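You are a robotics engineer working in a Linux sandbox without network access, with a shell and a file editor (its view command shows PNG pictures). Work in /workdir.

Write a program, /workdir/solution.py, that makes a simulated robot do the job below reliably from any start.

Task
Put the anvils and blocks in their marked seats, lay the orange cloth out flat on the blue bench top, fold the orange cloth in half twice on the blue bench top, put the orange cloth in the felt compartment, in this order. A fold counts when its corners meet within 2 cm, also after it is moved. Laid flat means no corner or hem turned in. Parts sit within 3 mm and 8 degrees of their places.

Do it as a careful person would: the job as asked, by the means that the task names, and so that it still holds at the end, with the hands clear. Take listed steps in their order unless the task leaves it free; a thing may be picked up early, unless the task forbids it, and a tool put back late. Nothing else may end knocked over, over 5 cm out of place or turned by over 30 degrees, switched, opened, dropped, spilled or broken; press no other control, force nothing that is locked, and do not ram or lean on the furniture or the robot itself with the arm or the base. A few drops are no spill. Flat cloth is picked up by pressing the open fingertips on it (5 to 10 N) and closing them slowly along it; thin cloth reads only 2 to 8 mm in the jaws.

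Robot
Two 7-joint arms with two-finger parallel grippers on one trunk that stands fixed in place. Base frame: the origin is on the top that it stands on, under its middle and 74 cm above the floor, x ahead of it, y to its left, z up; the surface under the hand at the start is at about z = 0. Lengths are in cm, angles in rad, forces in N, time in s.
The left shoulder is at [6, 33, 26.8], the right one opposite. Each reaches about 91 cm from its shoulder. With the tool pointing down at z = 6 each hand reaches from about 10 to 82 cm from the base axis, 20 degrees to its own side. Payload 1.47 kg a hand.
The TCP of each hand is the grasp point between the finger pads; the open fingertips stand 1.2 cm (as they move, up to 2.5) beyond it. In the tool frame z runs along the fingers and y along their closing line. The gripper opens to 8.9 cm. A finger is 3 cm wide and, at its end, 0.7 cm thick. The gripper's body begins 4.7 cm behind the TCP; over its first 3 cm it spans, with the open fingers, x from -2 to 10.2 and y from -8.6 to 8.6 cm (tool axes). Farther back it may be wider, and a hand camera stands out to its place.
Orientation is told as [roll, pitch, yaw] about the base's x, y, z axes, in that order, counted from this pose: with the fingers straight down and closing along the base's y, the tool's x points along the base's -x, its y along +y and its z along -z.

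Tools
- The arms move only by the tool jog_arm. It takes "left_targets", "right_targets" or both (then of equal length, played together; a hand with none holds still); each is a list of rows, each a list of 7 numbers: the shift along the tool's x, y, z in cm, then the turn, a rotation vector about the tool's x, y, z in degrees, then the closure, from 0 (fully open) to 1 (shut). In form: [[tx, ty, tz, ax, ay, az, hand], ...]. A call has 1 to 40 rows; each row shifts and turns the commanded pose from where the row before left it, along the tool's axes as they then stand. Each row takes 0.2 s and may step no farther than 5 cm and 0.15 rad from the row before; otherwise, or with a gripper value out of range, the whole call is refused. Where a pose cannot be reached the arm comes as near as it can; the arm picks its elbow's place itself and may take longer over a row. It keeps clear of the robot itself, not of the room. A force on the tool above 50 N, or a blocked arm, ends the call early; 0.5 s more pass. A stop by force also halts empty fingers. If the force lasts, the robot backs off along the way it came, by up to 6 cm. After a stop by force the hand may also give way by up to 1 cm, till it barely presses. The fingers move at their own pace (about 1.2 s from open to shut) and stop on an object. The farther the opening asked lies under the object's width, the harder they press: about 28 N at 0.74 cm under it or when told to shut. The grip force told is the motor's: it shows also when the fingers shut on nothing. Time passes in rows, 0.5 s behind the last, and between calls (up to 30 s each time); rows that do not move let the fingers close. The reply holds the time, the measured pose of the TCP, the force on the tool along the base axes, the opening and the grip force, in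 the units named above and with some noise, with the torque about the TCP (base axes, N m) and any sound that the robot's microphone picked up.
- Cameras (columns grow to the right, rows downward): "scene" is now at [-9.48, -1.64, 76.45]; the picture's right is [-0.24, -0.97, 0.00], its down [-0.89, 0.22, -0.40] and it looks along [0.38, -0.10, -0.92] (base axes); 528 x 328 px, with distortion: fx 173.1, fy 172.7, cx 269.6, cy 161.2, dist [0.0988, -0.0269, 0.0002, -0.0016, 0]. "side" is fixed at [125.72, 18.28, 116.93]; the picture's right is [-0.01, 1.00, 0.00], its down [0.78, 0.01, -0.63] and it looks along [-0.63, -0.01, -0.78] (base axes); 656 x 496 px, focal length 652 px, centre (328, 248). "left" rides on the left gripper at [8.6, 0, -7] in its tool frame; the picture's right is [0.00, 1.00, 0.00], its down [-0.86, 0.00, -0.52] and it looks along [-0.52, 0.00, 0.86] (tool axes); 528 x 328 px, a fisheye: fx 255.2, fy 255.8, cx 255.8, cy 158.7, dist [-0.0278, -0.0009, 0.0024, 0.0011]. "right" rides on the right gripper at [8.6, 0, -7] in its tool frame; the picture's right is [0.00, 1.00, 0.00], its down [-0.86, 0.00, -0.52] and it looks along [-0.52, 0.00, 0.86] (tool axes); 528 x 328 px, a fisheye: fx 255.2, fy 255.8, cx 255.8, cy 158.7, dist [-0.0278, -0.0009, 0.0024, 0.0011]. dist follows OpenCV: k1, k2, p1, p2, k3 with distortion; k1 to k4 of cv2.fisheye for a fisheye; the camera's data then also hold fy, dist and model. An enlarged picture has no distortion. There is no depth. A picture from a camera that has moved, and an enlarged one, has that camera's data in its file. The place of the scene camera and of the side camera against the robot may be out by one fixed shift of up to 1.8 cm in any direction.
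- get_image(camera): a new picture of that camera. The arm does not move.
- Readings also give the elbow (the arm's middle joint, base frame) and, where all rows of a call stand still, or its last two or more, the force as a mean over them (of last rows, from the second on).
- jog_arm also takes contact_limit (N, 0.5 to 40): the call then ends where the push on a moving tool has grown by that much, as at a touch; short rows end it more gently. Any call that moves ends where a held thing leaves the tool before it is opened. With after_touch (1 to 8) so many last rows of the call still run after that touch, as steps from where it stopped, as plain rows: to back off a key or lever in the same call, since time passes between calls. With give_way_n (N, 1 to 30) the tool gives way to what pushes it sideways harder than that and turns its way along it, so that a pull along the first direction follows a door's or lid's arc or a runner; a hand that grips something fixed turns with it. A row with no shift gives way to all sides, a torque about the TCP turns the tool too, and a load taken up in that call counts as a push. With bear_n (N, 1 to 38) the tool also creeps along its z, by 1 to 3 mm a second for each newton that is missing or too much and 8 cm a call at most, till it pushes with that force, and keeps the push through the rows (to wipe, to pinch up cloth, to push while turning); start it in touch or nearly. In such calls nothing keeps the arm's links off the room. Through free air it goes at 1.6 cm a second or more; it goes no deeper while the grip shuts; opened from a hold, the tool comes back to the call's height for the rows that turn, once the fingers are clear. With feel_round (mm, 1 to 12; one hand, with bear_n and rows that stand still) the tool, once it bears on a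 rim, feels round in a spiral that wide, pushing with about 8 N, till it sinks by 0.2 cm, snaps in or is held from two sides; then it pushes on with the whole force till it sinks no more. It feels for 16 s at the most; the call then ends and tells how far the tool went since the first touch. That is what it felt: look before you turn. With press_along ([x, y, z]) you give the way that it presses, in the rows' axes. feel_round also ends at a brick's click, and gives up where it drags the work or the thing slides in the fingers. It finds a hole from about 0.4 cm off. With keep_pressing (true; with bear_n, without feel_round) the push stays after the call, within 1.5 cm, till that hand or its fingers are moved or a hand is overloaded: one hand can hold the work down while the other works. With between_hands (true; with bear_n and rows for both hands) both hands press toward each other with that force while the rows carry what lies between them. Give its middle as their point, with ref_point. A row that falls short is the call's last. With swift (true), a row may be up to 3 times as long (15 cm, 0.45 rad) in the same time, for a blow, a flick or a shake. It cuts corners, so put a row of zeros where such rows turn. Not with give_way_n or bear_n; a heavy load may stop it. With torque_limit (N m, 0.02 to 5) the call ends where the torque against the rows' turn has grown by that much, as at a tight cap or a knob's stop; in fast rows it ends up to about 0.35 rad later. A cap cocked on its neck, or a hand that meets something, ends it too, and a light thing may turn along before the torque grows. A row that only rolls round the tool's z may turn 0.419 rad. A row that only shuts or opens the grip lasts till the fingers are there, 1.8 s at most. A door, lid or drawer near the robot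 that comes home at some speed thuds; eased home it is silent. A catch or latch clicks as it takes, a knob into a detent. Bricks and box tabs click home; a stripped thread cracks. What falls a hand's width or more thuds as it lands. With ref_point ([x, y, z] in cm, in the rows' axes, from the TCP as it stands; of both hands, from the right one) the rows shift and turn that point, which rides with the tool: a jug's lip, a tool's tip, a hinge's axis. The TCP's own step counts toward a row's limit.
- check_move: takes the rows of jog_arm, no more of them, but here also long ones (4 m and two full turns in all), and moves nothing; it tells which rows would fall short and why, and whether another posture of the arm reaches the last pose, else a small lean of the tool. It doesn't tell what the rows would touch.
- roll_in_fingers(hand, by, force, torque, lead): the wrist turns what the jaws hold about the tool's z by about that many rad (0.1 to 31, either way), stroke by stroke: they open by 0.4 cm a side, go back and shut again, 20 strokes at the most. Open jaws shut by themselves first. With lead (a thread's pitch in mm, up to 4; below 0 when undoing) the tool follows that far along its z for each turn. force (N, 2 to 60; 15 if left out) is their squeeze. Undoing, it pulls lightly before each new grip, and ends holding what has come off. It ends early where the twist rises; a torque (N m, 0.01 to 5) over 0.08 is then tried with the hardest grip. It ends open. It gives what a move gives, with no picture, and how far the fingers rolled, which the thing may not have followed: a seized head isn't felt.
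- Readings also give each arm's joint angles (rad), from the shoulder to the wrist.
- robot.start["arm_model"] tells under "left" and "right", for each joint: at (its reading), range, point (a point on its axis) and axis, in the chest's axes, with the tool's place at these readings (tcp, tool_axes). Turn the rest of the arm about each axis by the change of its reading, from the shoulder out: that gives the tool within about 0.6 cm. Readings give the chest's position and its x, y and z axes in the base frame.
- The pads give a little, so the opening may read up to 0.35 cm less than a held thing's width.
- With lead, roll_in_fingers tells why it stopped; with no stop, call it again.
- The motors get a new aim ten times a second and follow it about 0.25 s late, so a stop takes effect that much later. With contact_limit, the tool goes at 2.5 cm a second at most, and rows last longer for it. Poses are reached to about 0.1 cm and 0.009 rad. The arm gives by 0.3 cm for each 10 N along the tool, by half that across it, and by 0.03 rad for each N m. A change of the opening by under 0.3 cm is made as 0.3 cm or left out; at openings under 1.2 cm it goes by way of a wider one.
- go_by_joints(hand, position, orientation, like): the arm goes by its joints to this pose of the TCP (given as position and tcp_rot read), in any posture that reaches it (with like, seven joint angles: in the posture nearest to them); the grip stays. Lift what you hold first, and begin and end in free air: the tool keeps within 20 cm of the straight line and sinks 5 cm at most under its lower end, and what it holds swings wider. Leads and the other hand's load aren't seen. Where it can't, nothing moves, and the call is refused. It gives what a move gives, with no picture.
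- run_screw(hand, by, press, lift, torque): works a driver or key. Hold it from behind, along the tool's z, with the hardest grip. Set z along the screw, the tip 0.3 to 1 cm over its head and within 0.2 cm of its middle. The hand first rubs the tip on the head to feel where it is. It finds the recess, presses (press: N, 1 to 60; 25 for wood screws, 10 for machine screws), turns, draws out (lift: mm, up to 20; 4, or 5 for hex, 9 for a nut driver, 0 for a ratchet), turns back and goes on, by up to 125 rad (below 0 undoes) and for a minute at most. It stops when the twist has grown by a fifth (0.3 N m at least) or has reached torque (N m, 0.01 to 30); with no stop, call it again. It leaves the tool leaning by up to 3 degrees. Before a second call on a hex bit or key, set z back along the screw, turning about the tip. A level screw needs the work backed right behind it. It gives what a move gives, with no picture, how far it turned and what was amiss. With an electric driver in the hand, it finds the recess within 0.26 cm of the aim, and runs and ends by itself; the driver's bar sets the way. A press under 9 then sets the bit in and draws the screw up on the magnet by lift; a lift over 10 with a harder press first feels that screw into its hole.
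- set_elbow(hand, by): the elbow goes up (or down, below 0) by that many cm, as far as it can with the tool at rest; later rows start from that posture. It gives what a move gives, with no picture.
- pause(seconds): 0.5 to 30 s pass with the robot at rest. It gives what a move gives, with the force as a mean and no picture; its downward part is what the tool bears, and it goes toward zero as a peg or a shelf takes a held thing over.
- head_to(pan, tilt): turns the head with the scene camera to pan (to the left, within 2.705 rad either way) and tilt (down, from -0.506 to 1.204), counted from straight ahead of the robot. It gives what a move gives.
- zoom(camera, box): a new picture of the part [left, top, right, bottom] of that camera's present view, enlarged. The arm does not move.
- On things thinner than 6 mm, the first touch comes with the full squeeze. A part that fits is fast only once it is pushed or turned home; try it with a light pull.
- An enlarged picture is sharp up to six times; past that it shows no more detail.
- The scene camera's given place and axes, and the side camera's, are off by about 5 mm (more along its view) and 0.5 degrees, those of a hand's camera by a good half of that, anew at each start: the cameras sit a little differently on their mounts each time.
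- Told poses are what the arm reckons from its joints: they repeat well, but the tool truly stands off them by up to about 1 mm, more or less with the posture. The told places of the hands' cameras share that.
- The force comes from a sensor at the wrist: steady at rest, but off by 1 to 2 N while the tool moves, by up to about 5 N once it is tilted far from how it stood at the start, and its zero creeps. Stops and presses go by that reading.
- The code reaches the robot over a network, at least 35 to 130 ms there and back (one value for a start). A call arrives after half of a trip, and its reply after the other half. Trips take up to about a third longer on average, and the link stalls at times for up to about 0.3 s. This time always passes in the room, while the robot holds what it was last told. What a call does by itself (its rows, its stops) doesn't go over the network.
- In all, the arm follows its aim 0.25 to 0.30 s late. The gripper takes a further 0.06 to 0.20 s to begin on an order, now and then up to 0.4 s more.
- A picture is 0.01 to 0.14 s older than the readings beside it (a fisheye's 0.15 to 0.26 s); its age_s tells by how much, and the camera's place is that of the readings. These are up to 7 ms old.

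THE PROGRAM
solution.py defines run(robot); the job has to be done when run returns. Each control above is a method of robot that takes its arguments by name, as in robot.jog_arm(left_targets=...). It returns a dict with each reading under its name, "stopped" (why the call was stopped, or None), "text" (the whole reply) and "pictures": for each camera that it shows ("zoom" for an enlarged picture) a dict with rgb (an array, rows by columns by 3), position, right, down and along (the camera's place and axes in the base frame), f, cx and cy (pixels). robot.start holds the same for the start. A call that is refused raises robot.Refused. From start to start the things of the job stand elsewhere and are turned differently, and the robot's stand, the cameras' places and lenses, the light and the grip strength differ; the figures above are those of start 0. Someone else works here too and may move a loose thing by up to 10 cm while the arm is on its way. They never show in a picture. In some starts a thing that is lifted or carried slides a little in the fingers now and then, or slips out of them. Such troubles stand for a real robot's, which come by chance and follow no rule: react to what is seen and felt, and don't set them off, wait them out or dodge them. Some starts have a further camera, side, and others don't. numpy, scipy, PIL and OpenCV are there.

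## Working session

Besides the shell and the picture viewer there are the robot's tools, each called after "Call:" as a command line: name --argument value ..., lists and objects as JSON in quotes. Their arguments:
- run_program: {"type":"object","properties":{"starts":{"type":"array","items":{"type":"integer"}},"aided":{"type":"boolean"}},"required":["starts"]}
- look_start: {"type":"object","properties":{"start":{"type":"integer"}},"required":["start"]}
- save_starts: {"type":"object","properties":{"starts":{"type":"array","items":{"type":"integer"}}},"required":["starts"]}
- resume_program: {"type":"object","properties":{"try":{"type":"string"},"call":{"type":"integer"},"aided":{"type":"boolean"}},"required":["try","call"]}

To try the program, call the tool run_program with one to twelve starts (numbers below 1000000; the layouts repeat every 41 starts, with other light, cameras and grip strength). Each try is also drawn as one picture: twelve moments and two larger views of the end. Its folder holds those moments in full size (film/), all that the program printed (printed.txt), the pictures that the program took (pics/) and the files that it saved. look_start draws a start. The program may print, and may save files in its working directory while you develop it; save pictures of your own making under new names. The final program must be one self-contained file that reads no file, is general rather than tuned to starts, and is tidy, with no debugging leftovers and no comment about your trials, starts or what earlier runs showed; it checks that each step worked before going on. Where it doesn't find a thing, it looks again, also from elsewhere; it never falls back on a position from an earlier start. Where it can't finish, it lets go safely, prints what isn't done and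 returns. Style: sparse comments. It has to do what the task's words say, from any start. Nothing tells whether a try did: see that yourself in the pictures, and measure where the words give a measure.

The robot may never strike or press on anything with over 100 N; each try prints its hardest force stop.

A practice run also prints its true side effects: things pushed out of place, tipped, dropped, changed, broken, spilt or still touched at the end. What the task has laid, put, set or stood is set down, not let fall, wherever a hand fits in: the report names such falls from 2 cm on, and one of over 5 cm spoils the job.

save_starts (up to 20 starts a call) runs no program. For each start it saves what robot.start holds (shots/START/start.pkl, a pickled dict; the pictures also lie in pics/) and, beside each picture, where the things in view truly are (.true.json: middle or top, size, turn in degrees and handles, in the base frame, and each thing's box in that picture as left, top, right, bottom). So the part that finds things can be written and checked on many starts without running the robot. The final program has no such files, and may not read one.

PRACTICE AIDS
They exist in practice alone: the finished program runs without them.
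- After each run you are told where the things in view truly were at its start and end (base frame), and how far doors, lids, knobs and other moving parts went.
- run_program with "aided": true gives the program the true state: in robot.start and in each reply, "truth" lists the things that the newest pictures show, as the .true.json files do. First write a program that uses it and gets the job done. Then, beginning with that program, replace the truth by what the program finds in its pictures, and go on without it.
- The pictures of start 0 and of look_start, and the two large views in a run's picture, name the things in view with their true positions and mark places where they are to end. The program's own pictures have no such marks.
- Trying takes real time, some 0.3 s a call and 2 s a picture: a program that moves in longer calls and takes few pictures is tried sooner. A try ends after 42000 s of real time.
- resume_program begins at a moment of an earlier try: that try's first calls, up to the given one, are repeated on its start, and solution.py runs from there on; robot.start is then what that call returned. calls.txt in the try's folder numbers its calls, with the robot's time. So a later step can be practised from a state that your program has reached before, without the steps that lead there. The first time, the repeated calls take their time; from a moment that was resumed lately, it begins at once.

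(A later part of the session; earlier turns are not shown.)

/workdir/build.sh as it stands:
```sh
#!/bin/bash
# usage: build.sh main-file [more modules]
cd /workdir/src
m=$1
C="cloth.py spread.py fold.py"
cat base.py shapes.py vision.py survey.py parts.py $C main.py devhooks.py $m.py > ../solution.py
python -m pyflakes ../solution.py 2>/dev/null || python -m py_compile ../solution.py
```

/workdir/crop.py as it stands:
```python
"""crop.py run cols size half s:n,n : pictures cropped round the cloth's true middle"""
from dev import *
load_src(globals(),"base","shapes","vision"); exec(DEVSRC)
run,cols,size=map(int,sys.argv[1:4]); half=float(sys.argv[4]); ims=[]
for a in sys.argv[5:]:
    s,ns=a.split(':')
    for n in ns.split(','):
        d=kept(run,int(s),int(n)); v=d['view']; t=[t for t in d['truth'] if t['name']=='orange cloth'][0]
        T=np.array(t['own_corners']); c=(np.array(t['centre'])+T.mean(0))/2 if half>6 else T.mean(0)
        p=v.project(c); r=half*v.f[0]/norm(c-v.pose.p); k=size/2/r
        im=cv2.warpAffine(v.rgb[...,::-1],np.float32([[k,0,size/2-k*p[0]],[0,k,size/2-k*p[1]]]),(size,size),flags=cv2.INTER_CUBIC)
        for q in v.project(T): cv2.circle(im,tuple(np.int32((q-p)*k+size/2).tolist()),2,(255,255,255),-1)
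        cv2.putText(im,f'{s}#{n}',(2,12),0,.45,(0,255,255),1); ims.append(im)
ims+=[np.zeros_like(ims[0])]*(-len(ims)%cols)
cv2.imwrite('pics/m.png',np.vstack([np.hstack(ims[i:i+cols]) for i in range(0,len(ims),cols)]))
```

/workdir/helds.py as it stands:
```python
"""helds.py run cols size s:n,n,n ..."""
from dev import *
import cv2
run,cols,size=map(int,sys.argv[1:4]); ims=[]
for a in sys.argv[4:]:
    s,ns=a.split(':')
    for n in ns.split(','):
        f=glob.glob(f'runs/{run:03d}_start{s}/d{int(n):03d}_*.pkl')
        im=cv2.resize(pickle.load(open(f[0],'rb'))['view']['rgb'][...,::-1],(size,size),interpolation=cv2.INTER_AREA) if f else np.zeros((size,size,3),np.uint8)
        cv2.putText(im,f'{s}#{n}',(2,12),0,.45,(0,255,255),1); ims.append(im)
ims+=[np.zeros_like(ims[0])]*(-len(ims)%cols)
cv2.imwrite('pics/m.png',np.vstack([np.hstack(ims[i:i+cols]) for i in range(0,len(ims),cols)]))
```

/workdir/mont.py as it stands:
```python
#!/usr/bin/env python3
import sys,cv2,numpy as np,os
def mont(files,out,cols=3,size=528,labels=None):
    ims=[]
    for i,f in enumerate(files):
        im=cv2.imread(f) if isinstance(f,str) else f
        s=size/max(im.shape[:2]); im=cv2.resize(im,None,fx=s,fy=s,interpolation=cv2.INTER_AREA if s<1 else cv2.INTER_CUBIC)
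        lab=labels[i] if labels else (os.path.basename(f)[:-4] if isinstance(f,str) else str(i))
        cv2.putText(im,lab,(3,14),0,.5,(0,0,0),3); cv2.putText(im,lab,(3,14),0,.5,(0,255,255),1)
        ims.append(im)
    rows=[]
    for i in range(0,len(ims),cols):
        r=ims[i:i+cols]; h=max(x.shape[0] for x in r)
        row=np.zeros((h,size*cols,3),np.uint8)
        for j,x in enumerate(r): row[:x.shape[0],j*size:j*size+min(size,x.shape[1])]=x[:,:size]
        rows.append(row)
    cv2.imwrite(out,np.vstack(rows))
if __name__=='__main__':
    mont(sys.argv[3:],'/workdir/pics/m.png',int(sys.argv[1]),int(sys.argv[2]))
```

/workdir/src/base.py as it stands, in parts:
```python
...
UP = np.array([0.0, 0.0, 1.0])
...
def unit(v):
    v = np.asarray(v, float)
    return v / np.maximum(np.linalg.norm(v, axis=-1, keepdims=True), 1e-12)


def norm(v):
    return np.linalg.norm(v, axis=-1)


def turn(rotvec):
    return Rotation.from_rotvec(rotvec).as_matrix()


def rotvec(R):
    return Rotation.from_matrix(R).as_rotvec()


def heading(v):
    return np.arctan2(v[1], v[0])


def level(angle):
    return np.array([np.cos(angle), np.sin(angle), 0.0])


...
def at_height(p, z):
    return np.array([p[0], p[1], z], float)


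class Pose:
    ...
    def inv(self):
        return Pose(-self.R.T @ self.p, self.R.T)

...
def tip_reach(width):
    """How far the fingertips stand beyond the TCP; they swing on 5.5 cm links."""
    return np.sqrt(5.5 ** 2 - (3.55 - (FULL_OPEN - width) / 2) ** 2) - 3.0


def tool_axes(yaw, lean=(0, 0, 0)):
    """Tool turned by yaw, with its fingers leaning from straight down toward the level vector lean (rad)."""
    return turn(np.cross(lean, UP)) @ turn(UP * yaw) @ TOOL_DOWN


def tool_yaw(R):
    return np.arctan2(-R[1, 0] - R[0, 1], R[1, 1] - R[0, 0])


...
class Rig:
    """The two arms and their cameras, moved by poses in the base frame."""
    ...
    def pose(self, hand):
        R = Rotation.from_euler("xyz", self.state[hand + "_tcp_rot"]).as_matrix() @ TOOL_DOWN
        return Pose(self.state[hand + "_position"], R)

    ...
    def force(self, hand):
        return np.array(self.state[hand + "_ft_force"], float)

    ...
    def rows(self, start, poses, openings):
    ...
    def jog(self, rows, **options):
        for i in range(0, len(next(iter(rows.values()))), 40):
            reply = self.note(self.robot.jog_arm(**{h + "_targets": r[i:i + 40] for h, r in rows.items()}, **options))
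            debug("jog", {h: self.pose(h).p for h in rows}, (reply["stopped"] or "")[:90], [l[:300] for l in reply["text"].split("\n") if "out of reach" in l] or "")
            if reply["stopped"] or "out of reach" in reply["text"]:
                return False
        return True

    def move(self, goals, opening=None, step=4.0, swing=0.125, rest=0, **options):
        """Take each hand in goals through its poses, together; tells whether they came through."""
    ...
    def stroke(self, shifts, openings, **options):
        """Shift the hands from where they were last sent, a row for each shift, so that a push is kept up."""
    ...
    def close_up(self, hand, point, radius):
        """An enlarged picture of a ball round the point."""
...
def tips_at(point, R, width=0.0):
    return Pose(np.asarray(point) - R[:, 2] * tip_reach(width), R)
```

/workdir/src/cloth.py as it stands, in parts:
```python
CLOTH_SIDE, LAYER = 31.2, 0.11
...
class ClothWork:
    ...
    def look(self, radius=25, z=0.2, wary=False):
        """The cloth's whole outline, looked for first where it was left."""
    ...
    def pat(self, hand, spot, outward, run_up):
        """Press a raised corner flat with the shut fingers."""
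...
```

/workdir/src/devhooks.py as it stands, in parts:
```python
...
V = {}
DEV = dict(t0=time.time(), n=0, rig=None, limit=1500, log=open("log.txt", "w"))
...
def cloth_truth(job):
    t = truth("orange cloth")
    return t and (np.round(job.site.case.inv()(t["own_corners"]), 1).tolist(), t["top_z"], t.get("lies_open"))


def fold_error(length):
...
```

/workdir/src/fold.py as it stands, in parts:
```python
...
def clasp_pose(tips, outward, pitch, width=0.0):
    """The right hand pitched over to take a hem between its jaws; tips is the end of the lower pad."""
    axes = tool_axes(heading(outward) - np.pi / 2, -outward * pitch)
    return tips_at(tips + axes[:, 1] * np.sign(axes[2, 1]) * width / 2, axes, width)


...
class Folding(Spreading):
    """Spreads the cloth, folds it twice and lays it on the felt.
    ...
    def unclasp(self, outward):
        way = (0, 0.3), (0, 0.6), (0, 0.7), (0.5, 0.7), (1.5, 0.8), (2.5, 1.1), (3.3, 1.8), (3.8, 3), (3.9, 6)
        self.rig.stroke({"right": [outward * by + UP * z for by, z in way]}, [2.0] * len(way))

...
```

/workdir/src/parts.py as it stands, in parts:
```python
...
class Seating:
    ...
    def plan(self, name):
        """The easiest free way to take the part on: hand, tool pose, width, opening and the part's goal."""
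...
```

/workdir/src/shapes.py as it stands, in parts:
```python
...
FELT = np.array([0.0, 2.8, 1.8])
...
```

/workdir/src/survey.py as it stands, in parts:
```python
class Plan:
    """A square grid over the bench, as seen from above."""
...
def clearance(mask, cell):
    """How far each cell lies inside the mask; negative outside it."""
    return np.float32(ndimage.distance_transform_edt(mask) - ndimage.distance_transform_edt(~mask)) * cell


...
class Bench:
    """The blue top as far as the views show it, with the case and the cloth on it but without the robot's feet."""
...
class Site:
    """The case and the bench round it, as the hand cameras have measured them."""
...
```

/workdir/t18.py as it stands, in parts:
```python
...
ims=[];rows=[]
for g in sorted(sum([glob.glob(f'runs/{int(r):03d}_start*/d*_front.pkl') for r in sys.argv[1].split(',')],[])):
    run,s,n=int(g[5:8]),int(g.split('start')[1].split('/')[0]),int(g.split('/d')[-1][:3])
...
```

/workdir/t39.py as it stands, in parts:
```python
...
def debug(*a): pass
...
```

```bash
cd /workdir; python crop.py 49 6 300 13 464:81,86,88,91 471:65,76 505:45,50,52,55 512:97,107 473:42,52,92,102 498:50,60; python callat.py 049 st | head -30; cat callat.py
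```

```text
049_start416 [(412, 194)]
049_start423 [(259, 133), (625, 301)]
049_start430 [(862, 400)]
049_start457 []
049_start464 [(713, 337)]
049_start471 [(572, 262)]
049_start473 [(344, 167), (702, 331)]
049_start498 [(420, 206)]
049_start505 [(363, 179), (794, 378)]
049_start512 [(810, 383)]
049_start514 [(377, 180), (896, 401)]
049_start555 []
"""callat.py run act: call numbers at which each ACT begins"""
import sys,glob,re
for d in sorted(glob.glob(f'runs/{int(sys.argv[1]):03d}_start*')):
    C=[(int(l.split()[0]),float(l.split()[1])) for l in open(d+'/calls.txt') if l[0].isdigit()]
    T=[float(l[1:].split()[0]) for l in open(d+'/log.txt') if 'ACT: '+sys.argv[2] in l]
    print(d[5:],[(int(t),max(n for n,s in C if s<=t+.5)) for t in T])
```

View /workdir/pics/m.png

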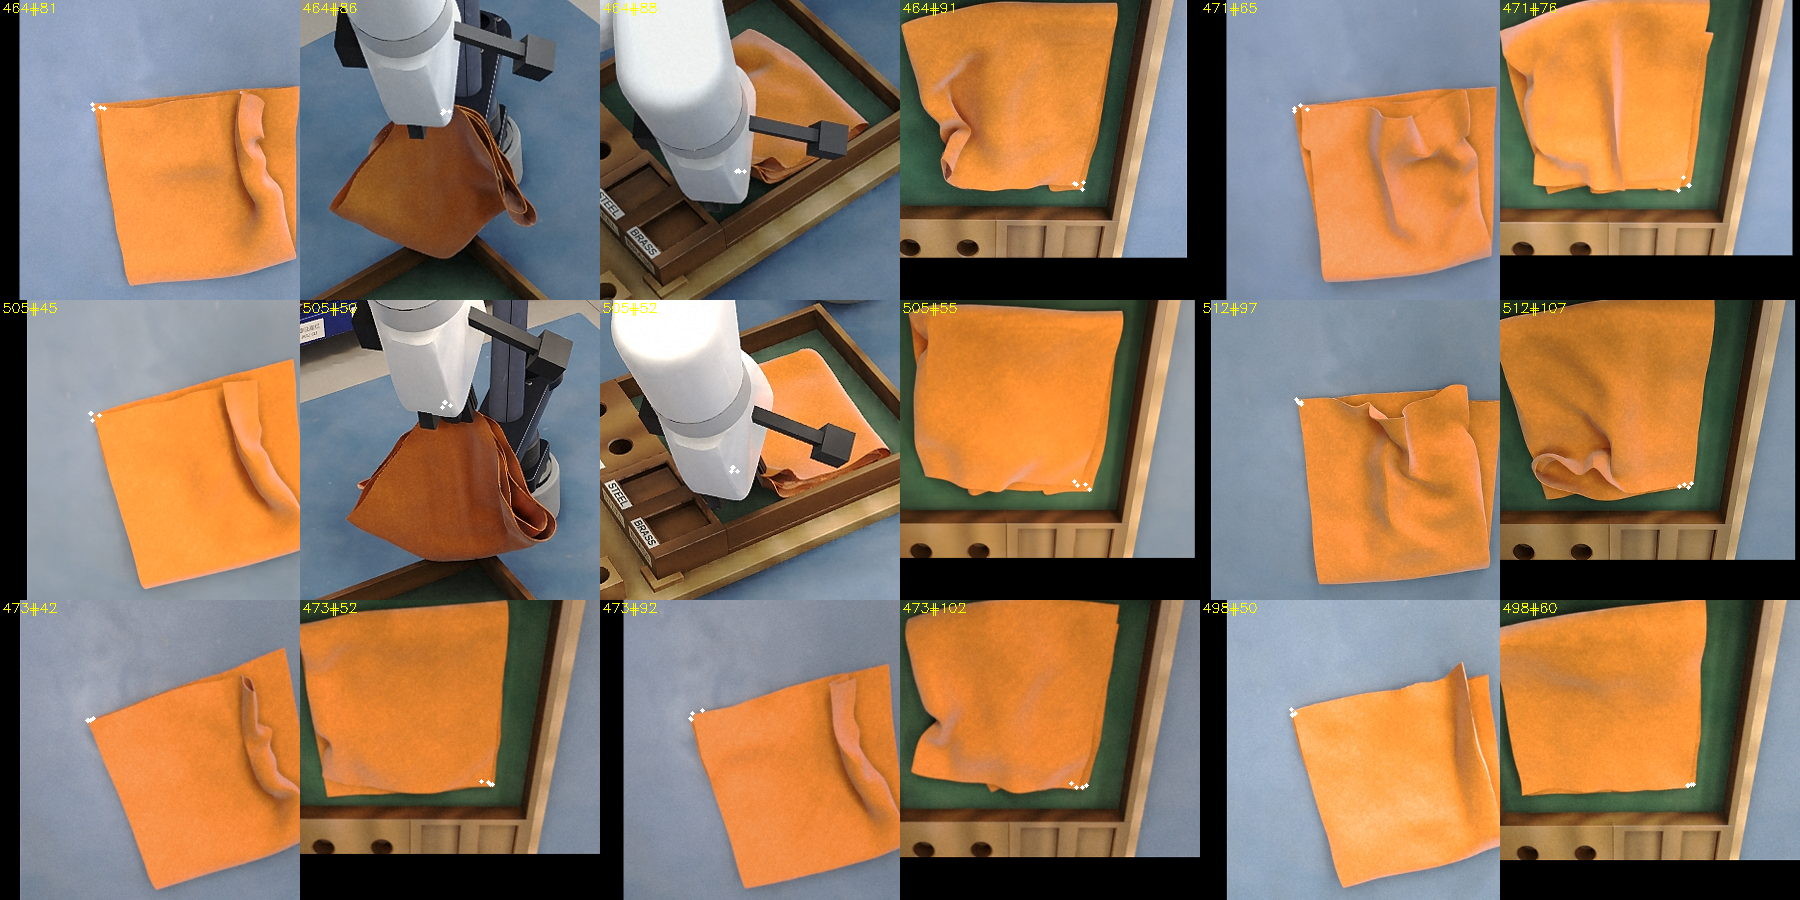

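```bash
cd /workdir; for s in 423 473 514 505; do echo == $s; grep -n "hand: \|dangle\|ACT: f2\|ACT: st\|pinched\|edge:" runs/049_start$s/log.txt | awk -F'[][]' '{split($2,a," "); if (a[1]>170 && a[1]<430) print}' | cut -c1-90; done; sed -n 118,124p runs/049_start423/calls.txt | cut -c1-200; grep -A12 "^\[22[5-9]" runs/049_start423/log.txt | cut -c1-200 | head -24
```

```text
== 423
107:[176 407] edge: -26.25 [ 24.67 -25.32   0.  ] 9.01 15.42 5.79
115:[194 428] hand: #18 ([[26.0, -28.3, -2.0], [25.7, -30.5, -1.1], [20.9, -0.3, 0.1], [21
118:[197 437] hand: #19 ([[25.8, -30.3, 0.7], [25.4, -30.7, 0.9], [20.9, -0.3, 0.1], [21.1
130:[214 514] pinched: [0.59] [0.0]
131:[214 515] hand: #22
143:[229 592] hand: #30
164:[259 660] ACT: st
174:[273 690] edge: -26.25 [ 24.57 -25.06   0.  ] 7.75 15.52 6.02
182:[290 710] hand: #36 ([[25.8, -30.2, 0.5], [25.6, -30.2, -1.2], [25.8, -29.5, -1.8], [2
185:[293 722] hand: #37 ([[25.8, -30.2, 0.8], [25.6, -30.5, 0.8], [25.8, -30.5, 0.7], [25.
192:[308 783] dangle: #40 0.00 ([[-7.1, 9.6, 22.6], [-6.9, 9.5, 22.9], [-6.9, 9.7, 22.6], 
240:[368 903] pinched: [0.25] [0.0]
260:[398 998] pinched: [0.2, 0.2] [0.0, 0.06]
280:[428 1079] pinched: [0.2, 0.2] [0.0, 0.0]
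== 473
117:[188 491] pinched: [0.2, 0.2] [0.0, 0.01]
137:[218 587] pinched: [0.2, 0.2] [0.01, 0.0]
157:[247 669] ACT: f2
167:[261 692] edge: -26.50 [ 34.98 -26.    -0.  ] 9.33 15.65 5.20
175:[279 712] hand: #26 ([[30.4, -0.1, 0.3], [35.9, -28.4, -2.0], [35.7, -29.8, -1.7], [30
178:[282 722] hand: #27 ([[30.4, -0.1, 0.3], [35.9, -30.4, 0.6], [35.7, -30.7, 0.7], [30.8
190:[300 797] pinched: [0.39] [0.0]
191:[300 798] hand: #30
203:[315 873] hand: #38
223:[344 941] ACT: st
233:[358 972] edge: -26.60 [ 34.27 -25.36  -0.  ] 7.42 15.76 5.89
241:[375 994] hand: #44 ([[35.3, -29.3, -1.8], [35.5, -30.7, -0.0], [35.3, -29.9, -0.9], [
244:[378 1006] hand: #45 ([[35.3, -30.4, 0.8], [35.5, -30.7, 1.0], [35.4, -30.3, 0.8], [35
251:[393 1064] dangle: #48 0.00 ([[-6.8, 9.6, 23.0], [-7.0, 9.7, 23.0], [-7.3, 9.6, 22.6],
== 514
128:[196 508] pinched: [0.21, 0.23] [0.0, 0.0]
156:[244 619] pinched: [0.21, 0.21] [0.01, 0.0]
177:[277 703] ACT: f2
187:[291 725] edge: -27.15 [ 34.85 -25.92  -0.  ] 7.76 15.54 5.67
195:[309 745] hand: #28 ([[31.7, 0.0, 0.2], [31.8, -0.2, 0.1], [36.4, -29.6, -1.9], [35.6,
198:[312 754] hand: #29 ([[31.7, 0.0, 0.2], [31.8, -0.2, 0.1], [36.6, -31.1, 0.6], [35.6, 
210:[331 823] pinched: [0.21] [0.0]
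211:[331 825] hand: #32
223:[346 896] hand: #40
243:[377 956] ACT: st
253:[390 983] edge: -27.10 [ 34.4  -25.67  -0.  ] 6.61 15.74 5.84
261:[408 1006] hand: #46 ([[35.1, -30.9, -1.1], [35.5, -29.4, -1.9], [35.3, -30.0, -0.3], 
264:[411 1017] hand: #47 ([[35.1, -31.0, 0.8], [35.6, -31.0, 0.7], [35.3, -30.2, 0.7], [35
271:[427 1081] dangle: #50 0.00 ([[-6.9, 9.5, 22.9], [-6.6, 9.8, 22.8], [-7.6, 9.4, 22.3],
== 505
157:[181 491] pinched: [0.2, 0.2] [0.0, 0.0]
183:[211 582] pinched: [0.2, 0.2] [0.01, 0.0]
201:[238 646] pinched: [0.2, 0.2] [0.0, 0.0]
221:[267 721] ACT: f2
231:[280 742] edge: -26.60 [ 24.74 -25.57  -0.  ] 8.74 15.69 5.67
239:[299 761] hand: #29 ([[20.8, 0.3, 0.1], [25.3, -29.1, -1.7], [25.6, -29.6, -1.6], [20.
242:[302 770] hand: #30 ([[20.8, 0.3, 0.1], [25.5, -30.1, 0.7], [25.7, -30.5, 0.9], [20.9,
254:[320 840] pinched: [0.64] [0.0]
255:[320 841] hand: #33
267:[334 911] hand: #41
287:[363 974] ACT: st
297:[376 1003] edge: -26.60 [ 24.31 -25.36  -0.  ] 7.37 15.48 5.84
305:[393 1026] hand: #47 ([[25.1, -28.9, -1.7], [25.4, -30.5, -0.3], [25.6, -29.9, -0.2], 
308:[395 1038] hand: #48 ([[25.1, -30.6, 0.8], [25.3, -30.5, 1.0], [25.5, -29.8, 0.7], [25
315:[410 1094] dangle: #51 0.00 ([[-6.7, 9.5, 23.1], [-7.1, 9.6, 22.8], [-7.4, 9.6, 22.2],
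118 229.4 s zoom
119 233.4 s jog_arm
120 233.4 s zoom
121 234.4 s jog_arm
122 236.8 s jog_arm
123 238.0 s jog_arm
124 238.1 s zoom
[226 573] jog: {'left': ([50.15, 29.64,  7.36]), 'right': ([43.75, 22.33,  6.99])}  
[226 574] peek: #27 [0.53, 0.2] ([[28.5, 5.3, 6.4], [28.0, 5.1, 6.6], [26.9, 7.6, 0.1], [27.2, 8.3, 0.1]], 6.6, 0.25)
[226 575] corner: #28 right [26.35  8.37  0.  ] 0.08 -0.01 1.03 1.07 ([[28.5, 5.3, 6.4], [28.0, 5.1, 6.6], [26.9, 7.6, 0.1], [27.2, 8.3, 0.1]], 6.6, 0.25)
[229 590] jog: {'left': ([48.17, 30.8 ,  3.83]), 'right': ([41.78, 23.79,  3.34])}  
[229 591] peek: #29 [0.56, 0.2] ([[28.1, 7.7, 2.7], [27.5, 7.5, 3.0], [26.8, 7.9, 0.2], [27.2, 8.6, 0.1]], 3.2, 0.24)
[229 592] hand: #30
[233 615] jog: {'left': ([50.38, 33.48,  2.89]), 'right': ([41.89, 24.16,  2.87])}  
[233 616] peek: #31 [-6.5 -7.8  8.6] [5.2 6.2 2.9] ([[28.5, 7.9, 2.2], [28.0, 7.7, 2.5], [27.4, 8.2, 0.2], [27.8, 8.9, 0.1]], 3.1, 0.25)
[234 620] jog: {'right': ([41.88, 24.13,  3.23])}  
[237 629] jog: {'right': ([37.81, 23.21,  9.13])}  
[237 629] joints: [1.99, 0.892, -0.953, 1.819, 0.211, 0.436, -0.548] [-24.97  14.43  42.79] [-0.436, 0.312, 0.396, 2.33, -0.229, 0.532, -0.492]
[238 632] jog: {'left': ([50.51, 34.06,  7.63])} stopped in row 3 (left hand): the held thing left the tool; the commanded pose is now the  
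[238 633] peek: #32 ([[28.9, 8.6, 2.1], [28.1, 9.2, 0.4], [28.2, 8.9, 0.1], [28.8, 9.6, 0.1]], 3.0, 0.25)
[238 633] ACT: i [27.17  7.8   0.44]
[242 639] jog: {'right': ([41.58, 23.22,  2.87])}  
[244 642] jog: {'right': ([41.58, 23.22,  2.65])}  
[245 645] jog: {'right': ([41.62, 23.27,  2.6 ])}  
[245 645] down: {'right': (([ 0.2, -0.5,  3.4]), ([0.05, 0.03, 0.  ]))} [np.float64(0.3)]
```

```bash
cd /workdir; python helds.py 49 5 360 423:22,29,30,31,34 473:30,37,38,39,42 514:32,39,40,41,44; for s in 473:315 514:346 423:308 514:427 505:410; do echo $s; awk -v t=${s#*:} '$2>t-1.5 && $2<t+1' runs/049_start${s%:*}/calls.txt | tr '\n' ';'; echo; done
```

```text
473:315
151 315.3 s jog_arm;152 315.4 s zoom;153 315.4 s zoom;
514:346
164 346.4 s jog_arm;165 346.6 s zoom;166 346.7 s zoom;
423:308
150 308.0 s jog_arm;151 308.1 s zoom;152 308.1 s zoom;
514:427
197 427.0 s jog_arm;198 427.2 s zoom;199 427.3 s zoom;
505:410
196 410.4 s jog_arm;197 410.4 s zoom;198 410.5 s zoom;
```

View /workdir/pics/m.png

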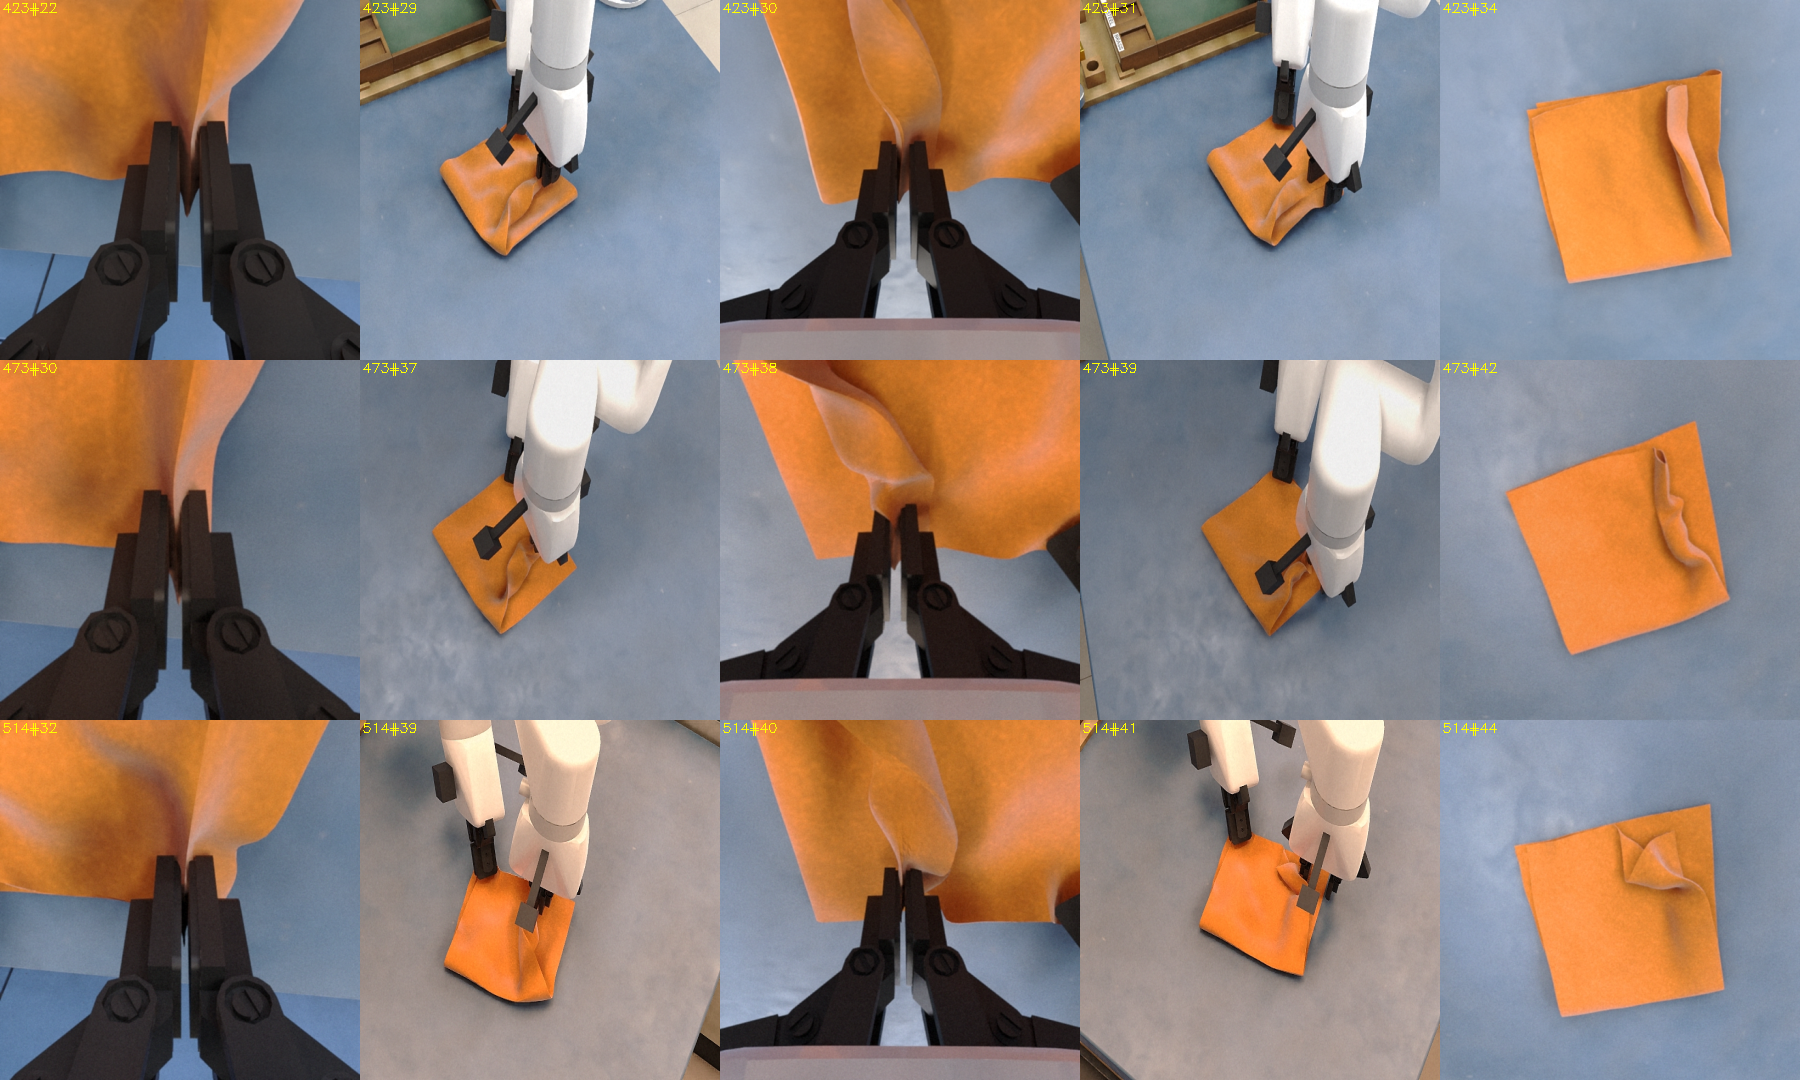

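```bash
cd /workdir; cat > src/exp12.py <<'E'


def known_site(rig, log):
    import re
    site = Site.__new__(Site)
    site.rig = rig
    for line in open(log):
        if "calibrated:" in line:
            x = [float(v) for v in re.findall(r"-?\d+\.?\d*(?:e-?\d+)?", line.split("calibrated:")[1])]
            rig.mount["left" if " left " in line else "right"] = Pose(x[:3], turn(np.radians(x[3:6])))
            site.case = Pose(x[6:9], turn(UP * np.radians(x[9])))
    b = site.bench = Bench.__new__(Bench)
    b.plan = Plan(site.case.p, 85, .5)
    q = site.case.inv()(b.plan.points)
    b.map = clearance((abs(q[..., 0] - 15.1) < 60) & (abs(q[..., 1] - 9.1) < 35.5), .5)
    return site


def release2(self):
    rig = self.rig
    tool = rig.pose("left")
    along = level(tool_yaw(tool.R) + 1.5 * np.pi)
    forward, mouth = np.cross(UP, along), at_height(tool([0, 0, tip_reach(0)]), 0)
    far = Pose(mouth - along * 10.9 + forward * 1.55, turn(UP * heading(along)))
    snap = lambda: debug("hand", dict(keep=1, view=rig.close_up("left", mouth + along, 8)), rig.force("left"), rig.force("right"))
    rig.stroke({"right": np.outer([.3, .6, 1], -0.88 * UP)}, [0] * 3)
    for way in V["ways"]:
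        poses, widths = [], []
        for by, y, z, w, *more in way:
            lean, spin = (more + [0, 0])[:2]
            poses.append(tips_at(mouth + along * (by + w / 2) + forward * y + UP * z, tool_axes(tool_yaw(tool.R) + spin, -along * lean), w))
            widths.append(w)
        start = DEV.get("cmd") or rig.pose("left")
        legs = [max(1, int(np.ceil(max(norm(b.p - a.p) / V.get("step", .6), abs(wb - wa) / 1.0, norm(rotvec(a.R.T @ b.R)) / .13)))) for a, b, wa, wb in zip([start] + poses, poses, [rig.opening["left"]] + widths, widths)]
        P, W = [], []
        for a, b, wa, wb, n in zip([start] + poses, poses, [rig.opening["left"]] + widths, widths, legs):
            for s in np.arange(1, n + 1) / n:
                P.append(Pose(a.p + (b.p - a.p) * s, a.R @ turn(rotvec(a.R.T @ b.R) * s)))
                W.append(wa + (wb - wa) * s)
        rig.opening["left"] = W[-1]
        rig.jog({"left": rig.rows(start, P, W)})
        DEV["cmd"] = None if rig.state["stopped"] else P[-1]
        snap()
    rig.stroke({"right": [0.3 * UP, 0.65 * UP]}, [0, 0])
    self.unclasp(unit(forward - along))
    self.last_seen = far([8, -8, 0])
    self.look(14, 0.3)
    debug("FOLDED", fold_error(15))


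def release3(self):
    rig, felt, outward = self.rig, self.site.case(FELT), self.way(-45)
    snap = lambda: debug("hand", dict(keep=1, view=rig.close_up("right", felt + 8 * outward, 7)), rig.force("right"), fold_error(15), cloth_truth(self))
    for way in V["ways"]:
        poses = [clasp_pose(felt + outward * by + UP * z, outward, pitch) for by, z, pitch, *_ in way]
        if len(way[0]) == 3:
            rig.move({"right": poses}, step=V.get("step", 1.5), rest=1)
        else:
            poses = [clasp_pose(felt + outward * by + UP * z, outward, pitch, w) for by, z, pitch, w in way]
            rig.opening["right"] = way[-1][3]
            rig.jog({"right": rig.rows(rig.pose("right"), poses, [w[3] for w in way])})
        snap()
    for at, run_up in V.get("pats", []):
        self.pat("right", felt + at * outward + 4 * LAYER * UP, outward, run_up)
        snap()
    self.last_seen = felt
    self.look(14, FELT[2] + 0.3)
    debug("FOLDED", fold_error(15))


def run(robot):
    rig = DEV["rig"] = Rig(robot)
    DEV.update(limit=900, t0=time.time())
    queue = open("/workdir/queue.txt").read().strip().split("\n")
    open("/workdir/queue.txt", "w").write("\n".join(queue[1:] or queue))
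    source, stage, options = queue[0].split(" ", 2)
    V.update(eval("dict(" + options + ")"))
    debug("V", queue[0])
    try:
        Folding.find_brink, look = (lambda *a: -26.8), Folding.look_from_above
        Folding.look_from_above = lambda *a: None
        job = Folding(known_site(rig, f"/workdir/runs/{source}/log.txt"))
        Folding.look_from_above = look
        globals()["release" + stage](job)
    except (Exception, OutOfTime):
        debug("CRASH", traceback.format_exc()[-900:])
E
./build.sh exp12
cat > queue.txt <<'E'
049_start473 2 ways=[[(0,0,1,0),(0,0,.8,1.2),(-.5,0,.8,3),(-.5,0,.2,3)],[(2.6,0,.2,3)],[(6,0,.2,3)],[(6,0,5,3)]]
049_start473 2 ways=[[(0,0,1.4,0),(-.6,0,1.4,2),(-.6,0,4,2),(0,0,4,0)],[(0,0,.3,0)],[(3,0,.25,0)],[(6,0,.15,0),(6,0,5,0)]]
049_start473 2 ways=[[(0,0,1.4,0),(0,0,1.4,1.2),(1.5,0,1.4,1.2)],[(3,0,1.2,1.2)],[(5.5,0,1.0,1.2)],[(6,0,5,1.2)]]
049_start473 2 ways=[[(0,0,1.4,0),(-.6,0,1.4,2),(-.6,0,4,2),(-3,0,4,0),(-3,0,.4,0)],[(1,0,.4,0)],[(6,0,.4,0)],[(6,0,5,0)]]
E
```

```text
(no output)
```

Call:
resume_program --try "049_start473" --call 153 --aided true

```text
start 473: the program ran to its end; ended at 338 s after 15 calls; force stops 0; side effects: none; picture: runs/050_start473/film.png
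truly, at the start (base frame, cm): flat anvil middle [45.7, -16.2, 1.6], turned 62.0 degrees; vee anvil middle [30.9, -23.8, 3.5], turned 45.0 degrees; steel hardness block middle [26.2, -29.5, 2.1], turned 12.0 degrees; brass hardness block middle [38.8, -20.4, 2.1], turned 39.0 degrees; orange cloth middle [51.7, 15.5, 2.2], its own corners [[44.2, 17.2, 0.4], [56.2, 23.8, 1.3], [50.1, 22.5, 4.5], [49.0, 7.4, 0.1]], 23% lying open; blue bench top top [24.7, 8.5, 0.0], turned 45.0 degrees; felt compartment top [18.6, -6.5, 1.8], turned 45.0 degrees; anvil case middle [20.6, -8.6, 2.7], turned 45.0 degrees; anvil case work board middle [23.0, -11.0, 1.7], turned 45.0 degrees
truly, at the end (base frame, cm): flat anvil middle [45.7, -16.2, 1.6], turned 62.0 degrees; vee anvil middle [30.9, -23.8, 3.5], turned 45.0 degrees; steel hardness block middle [26.2, -29.5, 2.1], turned 12.0 degrees; brass hardness block middle [38.8, -20.4, 2.1], turned 39.0 degrees; orange cloth middle [51.3, 25.7, 0.5], its own corners [[41.8, 22.0, 0.3], [42.1, 22.5, 1.4], [41.9, 22.5, 0.5], [41.9, 22.2, 0.4]], 25% lying open; blue bench top top [24.7, 8.5, 0.0], turned 45.0 degrees; felt compartment top [18.6, -6.5, 1.8], turned 45.0 degrees; anvil case middle [20.6, -8.6, 2.7], turned 45.0 degrees; anvil case work board middle [23.0, -11.0, 1.7], turned 45.0 degrees
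```

Call:
resume_program --try "049_start473" --call 153 --aided true

```text
start 473: the program ran to its end; ended at 341 s after 15 calls; force stops 0; side effects: none; picture: runs/051_start473/film.png
truly, at the start (base frame, cm): flat anvil middle [45.7, -16.2, 1.6], turned 62.0 degrees; vee anvil middle [30.9, -23.8, 3.5], turned 45.0 degrees; steel hardness block middle [26.2, -29.5, 2.1], turned 12.0 degrees; brass hardness block middle [38.8, -20.4, 2.1], turned 39.0 degrees; orange cloth middle [51.7, 15.5, 2.2], its own corners [[44.2, 17.2, 0.4], [56.2, 23.8, 1.3], [50.1, 22.5, 4.5], [49.0, 7.4, 0.1]], 23% lying open; blue bench top top [24.7, 8.5, 0.0], turned 45.0 degrees; felt compartment top [18.6, -6.5, 1.8], turned 45.0 degrees; anvil case middle [20.6, -8.6, 2.7], turned 45.0 degrees; anvil case work board middle [23.0, -11.0, 1.7], turned 45.0 degrees
truly, at the end (base frame, cm): flat anvil middle [45.7, -16.2, 1.6], turned 62.0 degrees; vee anvil middle [30.9, -23.8, 3.5], turned 45.0 degrees; steel hardness block middle [26.2, -29.5, 2.1], turned 12.0 degrees; brass hardness block middle [38.8, -20.4, 2.1], turned 39.0 degrees; orange cloth middle [51.2, 25.8, 0.5], its own corners [[41.7, 21.8, 0.3], [42.0, 22.6, 1.0], [41.9, 22.4, 0.5], [41.8, 22.1, 0.3]], 25% lying open; blue bench top top [24.7, 8.5, 0.0], turned 45.0 degrees; felt compartment top [18.6, -6.5, 1.8], turned 45.0 degrees; anvil case middle [20.6, -8.6, 2.7], turned 45.0 degrees; anvil case work board middle [23.0, -11.0, 1.7], turned 45.0 degrees
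```

Call:
resume_program --try "049_start473" --call 153 --aided true

```text
start 473: the program ran to its end; ended at 338 s after 15 calls; force stops 0; side effects: none; picture: runs/052_start473/film.png
truly, at the start (base frame, cm): flat anvil middle [45.7, -16.2, 1.6], turned 62.0 degrees; vee anvil middle [30.9, -23.8, 3.5], turned 45.0 degrees; steel hardness block middle [26.2, -29.5, 2.1], turned 12.0 degrees; brass hardness block middle [38.8, -20.4, 2.1], turned 39.0 degrees; orange cloth middle [51.7, 15.5, 2.2], its own corners [[44.2, 17.2, 0.4], [56.2, 23.8, 1.3], [50.1, 22.5, 4.5], [49.0, 7.4, 0.1]], 23% lying open; blue bench top top [24.7, 8.5, 0.0], turned 45.0 degrees; felt compartment top [18.6, -6.5, 1.8], turned 45.0 degrees; anvil case middle [20.6, -8.6, 2.7], turned 45.0 degrees; anvil case work board middle [23.0, -11.0, 1.7], turned 45.0 degrees
truly, at the end (base frame, cm): flat anvil middle [45.7, -16.2, 1.6], turned 62.0 degrees; vee anvil middle [30.9, -23.8, 3.5], turned 45.0 degrees; steel hardness block middle [26.2, -29.5, 2.1], turned 12.0 degrees; brass hardness block middle [38.8, -20.4, 2.1], turned 39.0 degrees; orange cloth middle [51.3, 25.5, 0.5], its own corners [[41.7, 22.0, 0.3], [42.1, 22.4, 1.3], [42.0, 22.6, 0.7], [41.9, 22.2, 0.4]], 26% lying open; blue bench top top [24.7, 8.5, 0.0], turned 45.0 degrees; felt compartment top [18.6, -6.5, 1.8], turned 45.0 degrees; anvil case middle [20.6, -8.6, 2.7], turned 45.0 degrees; anvil case work board middle [23.0, -11.0, 1.7], turned 45.0 degrees
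```

Call:
resume_program --try "049_start473" --call 153 --aided true

```text
start 473: the program ran to its end; ended at 342 s after 15 calls; force stops 0; side effects: none; picture: runs/053_start473/film.png
truly, at the start (base frame, cm): flat anvil middle [45.7, -16.2, 1.6], turned 62.0 degrees; vee anvil middle [30.9, -23.8, 3.5], turned 45.0 degrees; steel hardness block middle [26.2, -29.5, 2.1], turned 12.0 degrees; brass hardness block middle [38.8, -20.4, 2.1], turned 39.0 degrees; orange cloth middle [51.7, 15.5, 2.2], its own corners [[44.2, 17.2, 0.4], [56.2, 23.8, 1.3], [50.1, 22.5, 4.5], [49.0, 7.4, 0.1]], 23% lying open; blue bench top top [24.7, 8.5, 0.0], turned 45.0 degrees; felt compartment top [18.6, -6.5, 1.8], turned 45.0 degrees; anvil case middle [20.6, -8.6, 2.7], turned 45.0 degrees; anvil case work board middle [23.0, -11.0, 1.7], turned 45.0 degrees
truly, at the end (base frame, cm): flat anvil middle [45.7, -16.2, 1.6], turned 62.0 degrees; vee anvil middle [30.9, -23.8, 3.5], turned 45.0 degrees; steel hardness block middle [26.2, -29.5, 2.1], turned 12.0 degrees; brass hardness block middle [38.8, -20.4, 2.1], turned 39.0 degrees; orange cloth middle [50.9, 25.3, 0.5], its own corners [[41.3, 21.3, 0.3], [42.0, 22.7, 1.4], [41.6, 22.4, 0.6], [41.5, 21.6, 0.3]], 25% lying open; blue bench top top [24.7, 8.5, 0.0], turned 45.0 degrees; felt compartment top [18.6, -6.5, 1.8], turned 45.0 degrees; anvil case middle [20.6, -8.6, 2.7], turned 45.0 degrees; anvil case work board middle [23.0, -11.0, 1.7], turned 45.0 degrees
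```

```bash
cd /workdir; cat > exps.py <<'E'
"""exps.py size run,run : all kept pictures of resumed runs, one row each"""
from dev import *
import cv2,re
size=int(sys.argv[1]); rows=[]
for r in sys.argv[2].split(','):
    d=glob.glob(f'runs/{int(r):03d}_start*')[0]; ims=[]
    for f in sorted(glob.glob(d+'/d0*.pkl')):
        im=cv2.resize(pickle.load(open(f,'rb'))['view']['rgb'][...,::-1],(size,size),interpolation=cv2.INTER_AREA)
        cv2.putText(im,f'{r}#{f.split("/d")[-1][:3]}',(2,12),0,.45,(0,255,255),1); ims.append(im)
    rows.append(ims[-(1800//size):])
    print(r,' '.join(re.findall(r"'ERR', ([\d.]+)",open(d+'/log.txt').read())),[l[:140] for l in open(d+'/log.txt') if 'stopped' in l or 'CRASH' in l or 'reach' in l], [l.split(':')[1].split('[[')[0][-7:] for l in open(d+'/log.txt') if 'look:' in l])
n=max(map(len,rows))
cv2.imwrite('pics/m.png',np.vstack([np.hstack(r+[np.zeros_like(r[0])]*(n-len(r))) for r in rows]))
E
python exps.py 300 50,51,52,53
```

```text
50 1.24 [] ['245.25 ']
51 1.1 [] ['242.42 ']
52 1.15 [] ['248.22 ']
53 1.91 [] ['246.17 ']
```

View /workdir/pics/m.png

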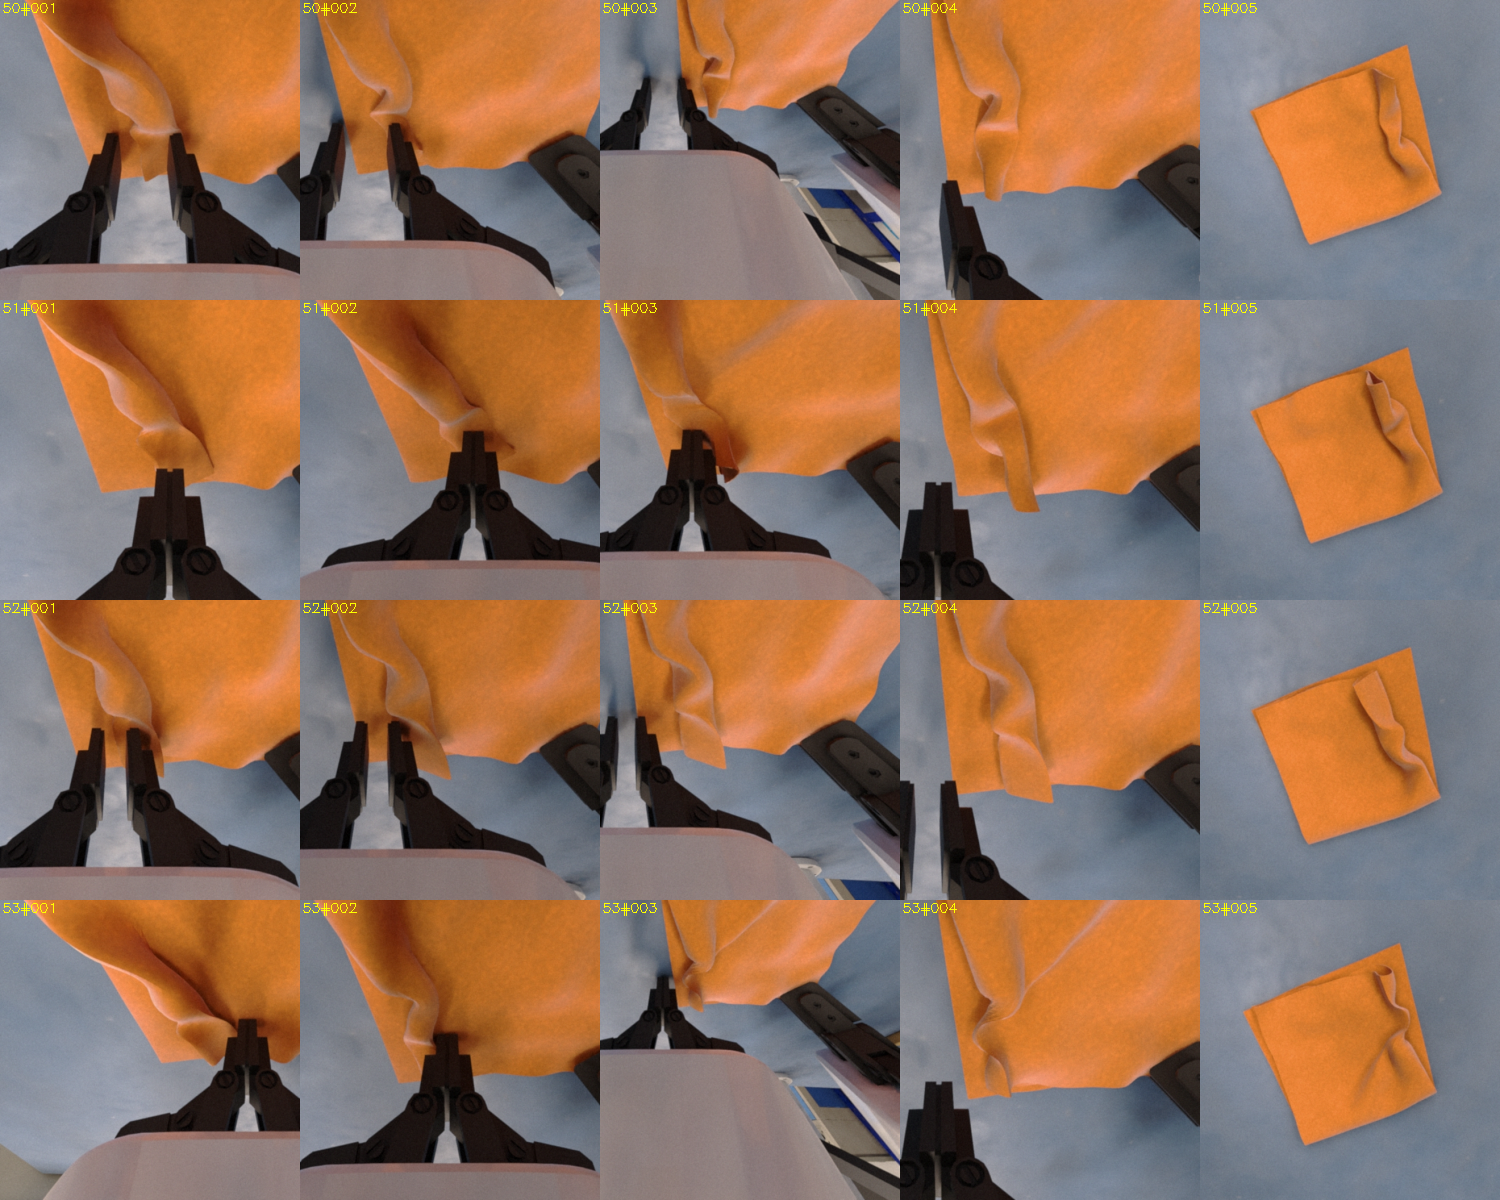

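```bash
cd /workdir; tail -2 runs/053_start473/log.txt | cut -c1-80; cat > queue.txt <<'E'
049_start473 2 step=1,ways=[[(0,0,1.4,0),(-.6,0,1.4,2),(-.6,0,4,2),(1.2,-12,4,0),(1.2,-12,.55,0)],[(2.2,-7,.55,0)],[(3.4,-2,.5,0)],[(4.6,3,.45,0),(4.6,3,5,0)]]
049_start473 2 step=1,ways=[[(0,0,1.4,0),(-.6,0,1.4,2),(-.6,0,4,2),(0,-4,4,0),(-3,-4,4,6,0,1.57),(-6.6,-4,3,6,0,1.57),(-6.6,-4,.55,6,0,1.57)],[(-3,-4,.55,6,0,1.57)],[(3.5,-4,.45,6,0,1.57)],[(3.5,-4,5,6,0,1.57)]]
049_start473 2 step=1,ways=[[(0,0,1.4,0),(0,0,4,0),(-.3,0,5,0,1.0)],[(-1.5,0,5.5,3.5,1.0),(-1.5,0,5.5,3.5,1.0)],[(3,0,5.5,3.5,1.0)],[(3,0,8,3.5,.3)]]
E
```

```text
[342 141] look: #5 246.17 [[15.7, 15.4, 16.1, 14.6], [0.2, 0.3, 0.6, 0.1], [1.6,
[342 141] FOLDED: ('ERR', 1.91)
```

Call:
resume_program --try "049_start473" --call 153 --aided true

```text
start 473: the program ran to its end; ended at 345 s after 17 calls; force stops 0; side effects: none; picture: runs/054_start473/film.png
truly, at the start (base frame, cm): flat anvil middle [45.7, -16.2, 1.6], turned 62.0 degrees; vee anvil middle [30.9, -23.8, 3.5], turned 45.0 degrees; steel hardness block middle [26.2, -29.5, 2.1], turned 12.0 degrees; brass hardness block middle [38.8, -20.4, 2.1], turned 39.0 degrees; orange cloth middle [51.7, 15.5, 2.2], its own corners [[44.2, 17.2, 0.4], [56.2, 23.8, 1.3], [50.1, 22.5, 4.5], [49.0, 7.4, 0.1]], 23% lying open; blue bench top top [24.7, 8.5, 0.0], turned 45.0 degrees; felt compartment top [18.6, -6.5, 1.8], turned 45.0 degrees; anvil case middle [20.6, -8.6, 2.7], turned 45.0 degrees; anvil case work board middle [23.0, -11.0, 1.7], turned 45.0 degrees
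truly, at the end (base frame, cm): flat anvil middle [45.7, -16.2, 1.6], turned 62.0 degrees; vee anvil middle [30.9, -23.8, 3.5], turned 45.0 degrees; steel hardness block middle [26.2, -29.5, 2.1], turned 12.0 degrees; brass hardness block middle [38.8, -20.4, 2.1], turned 39.0 degrees; orange cloth middle [48.3, 28.3, 0.9], its own corners [[41.9, 21.0, 0.2], [42.4, 21.2, 1.1], [42.0, 21.8, 0.5], [42.1, 21.3, 0.3]], 22% lying open; blue bench top top [24.7, 8.5, 0.0], turned 45.0 degrees; felt compartment top [18.6, -6.5, 1.8], turned 45.0 degrees; anvil case middle [20.6, -8.6, 2.7], turned 45.0 degrees; anvil case work board middle [23.0, -11.0, 1.7], turned 45.0 degrees
```

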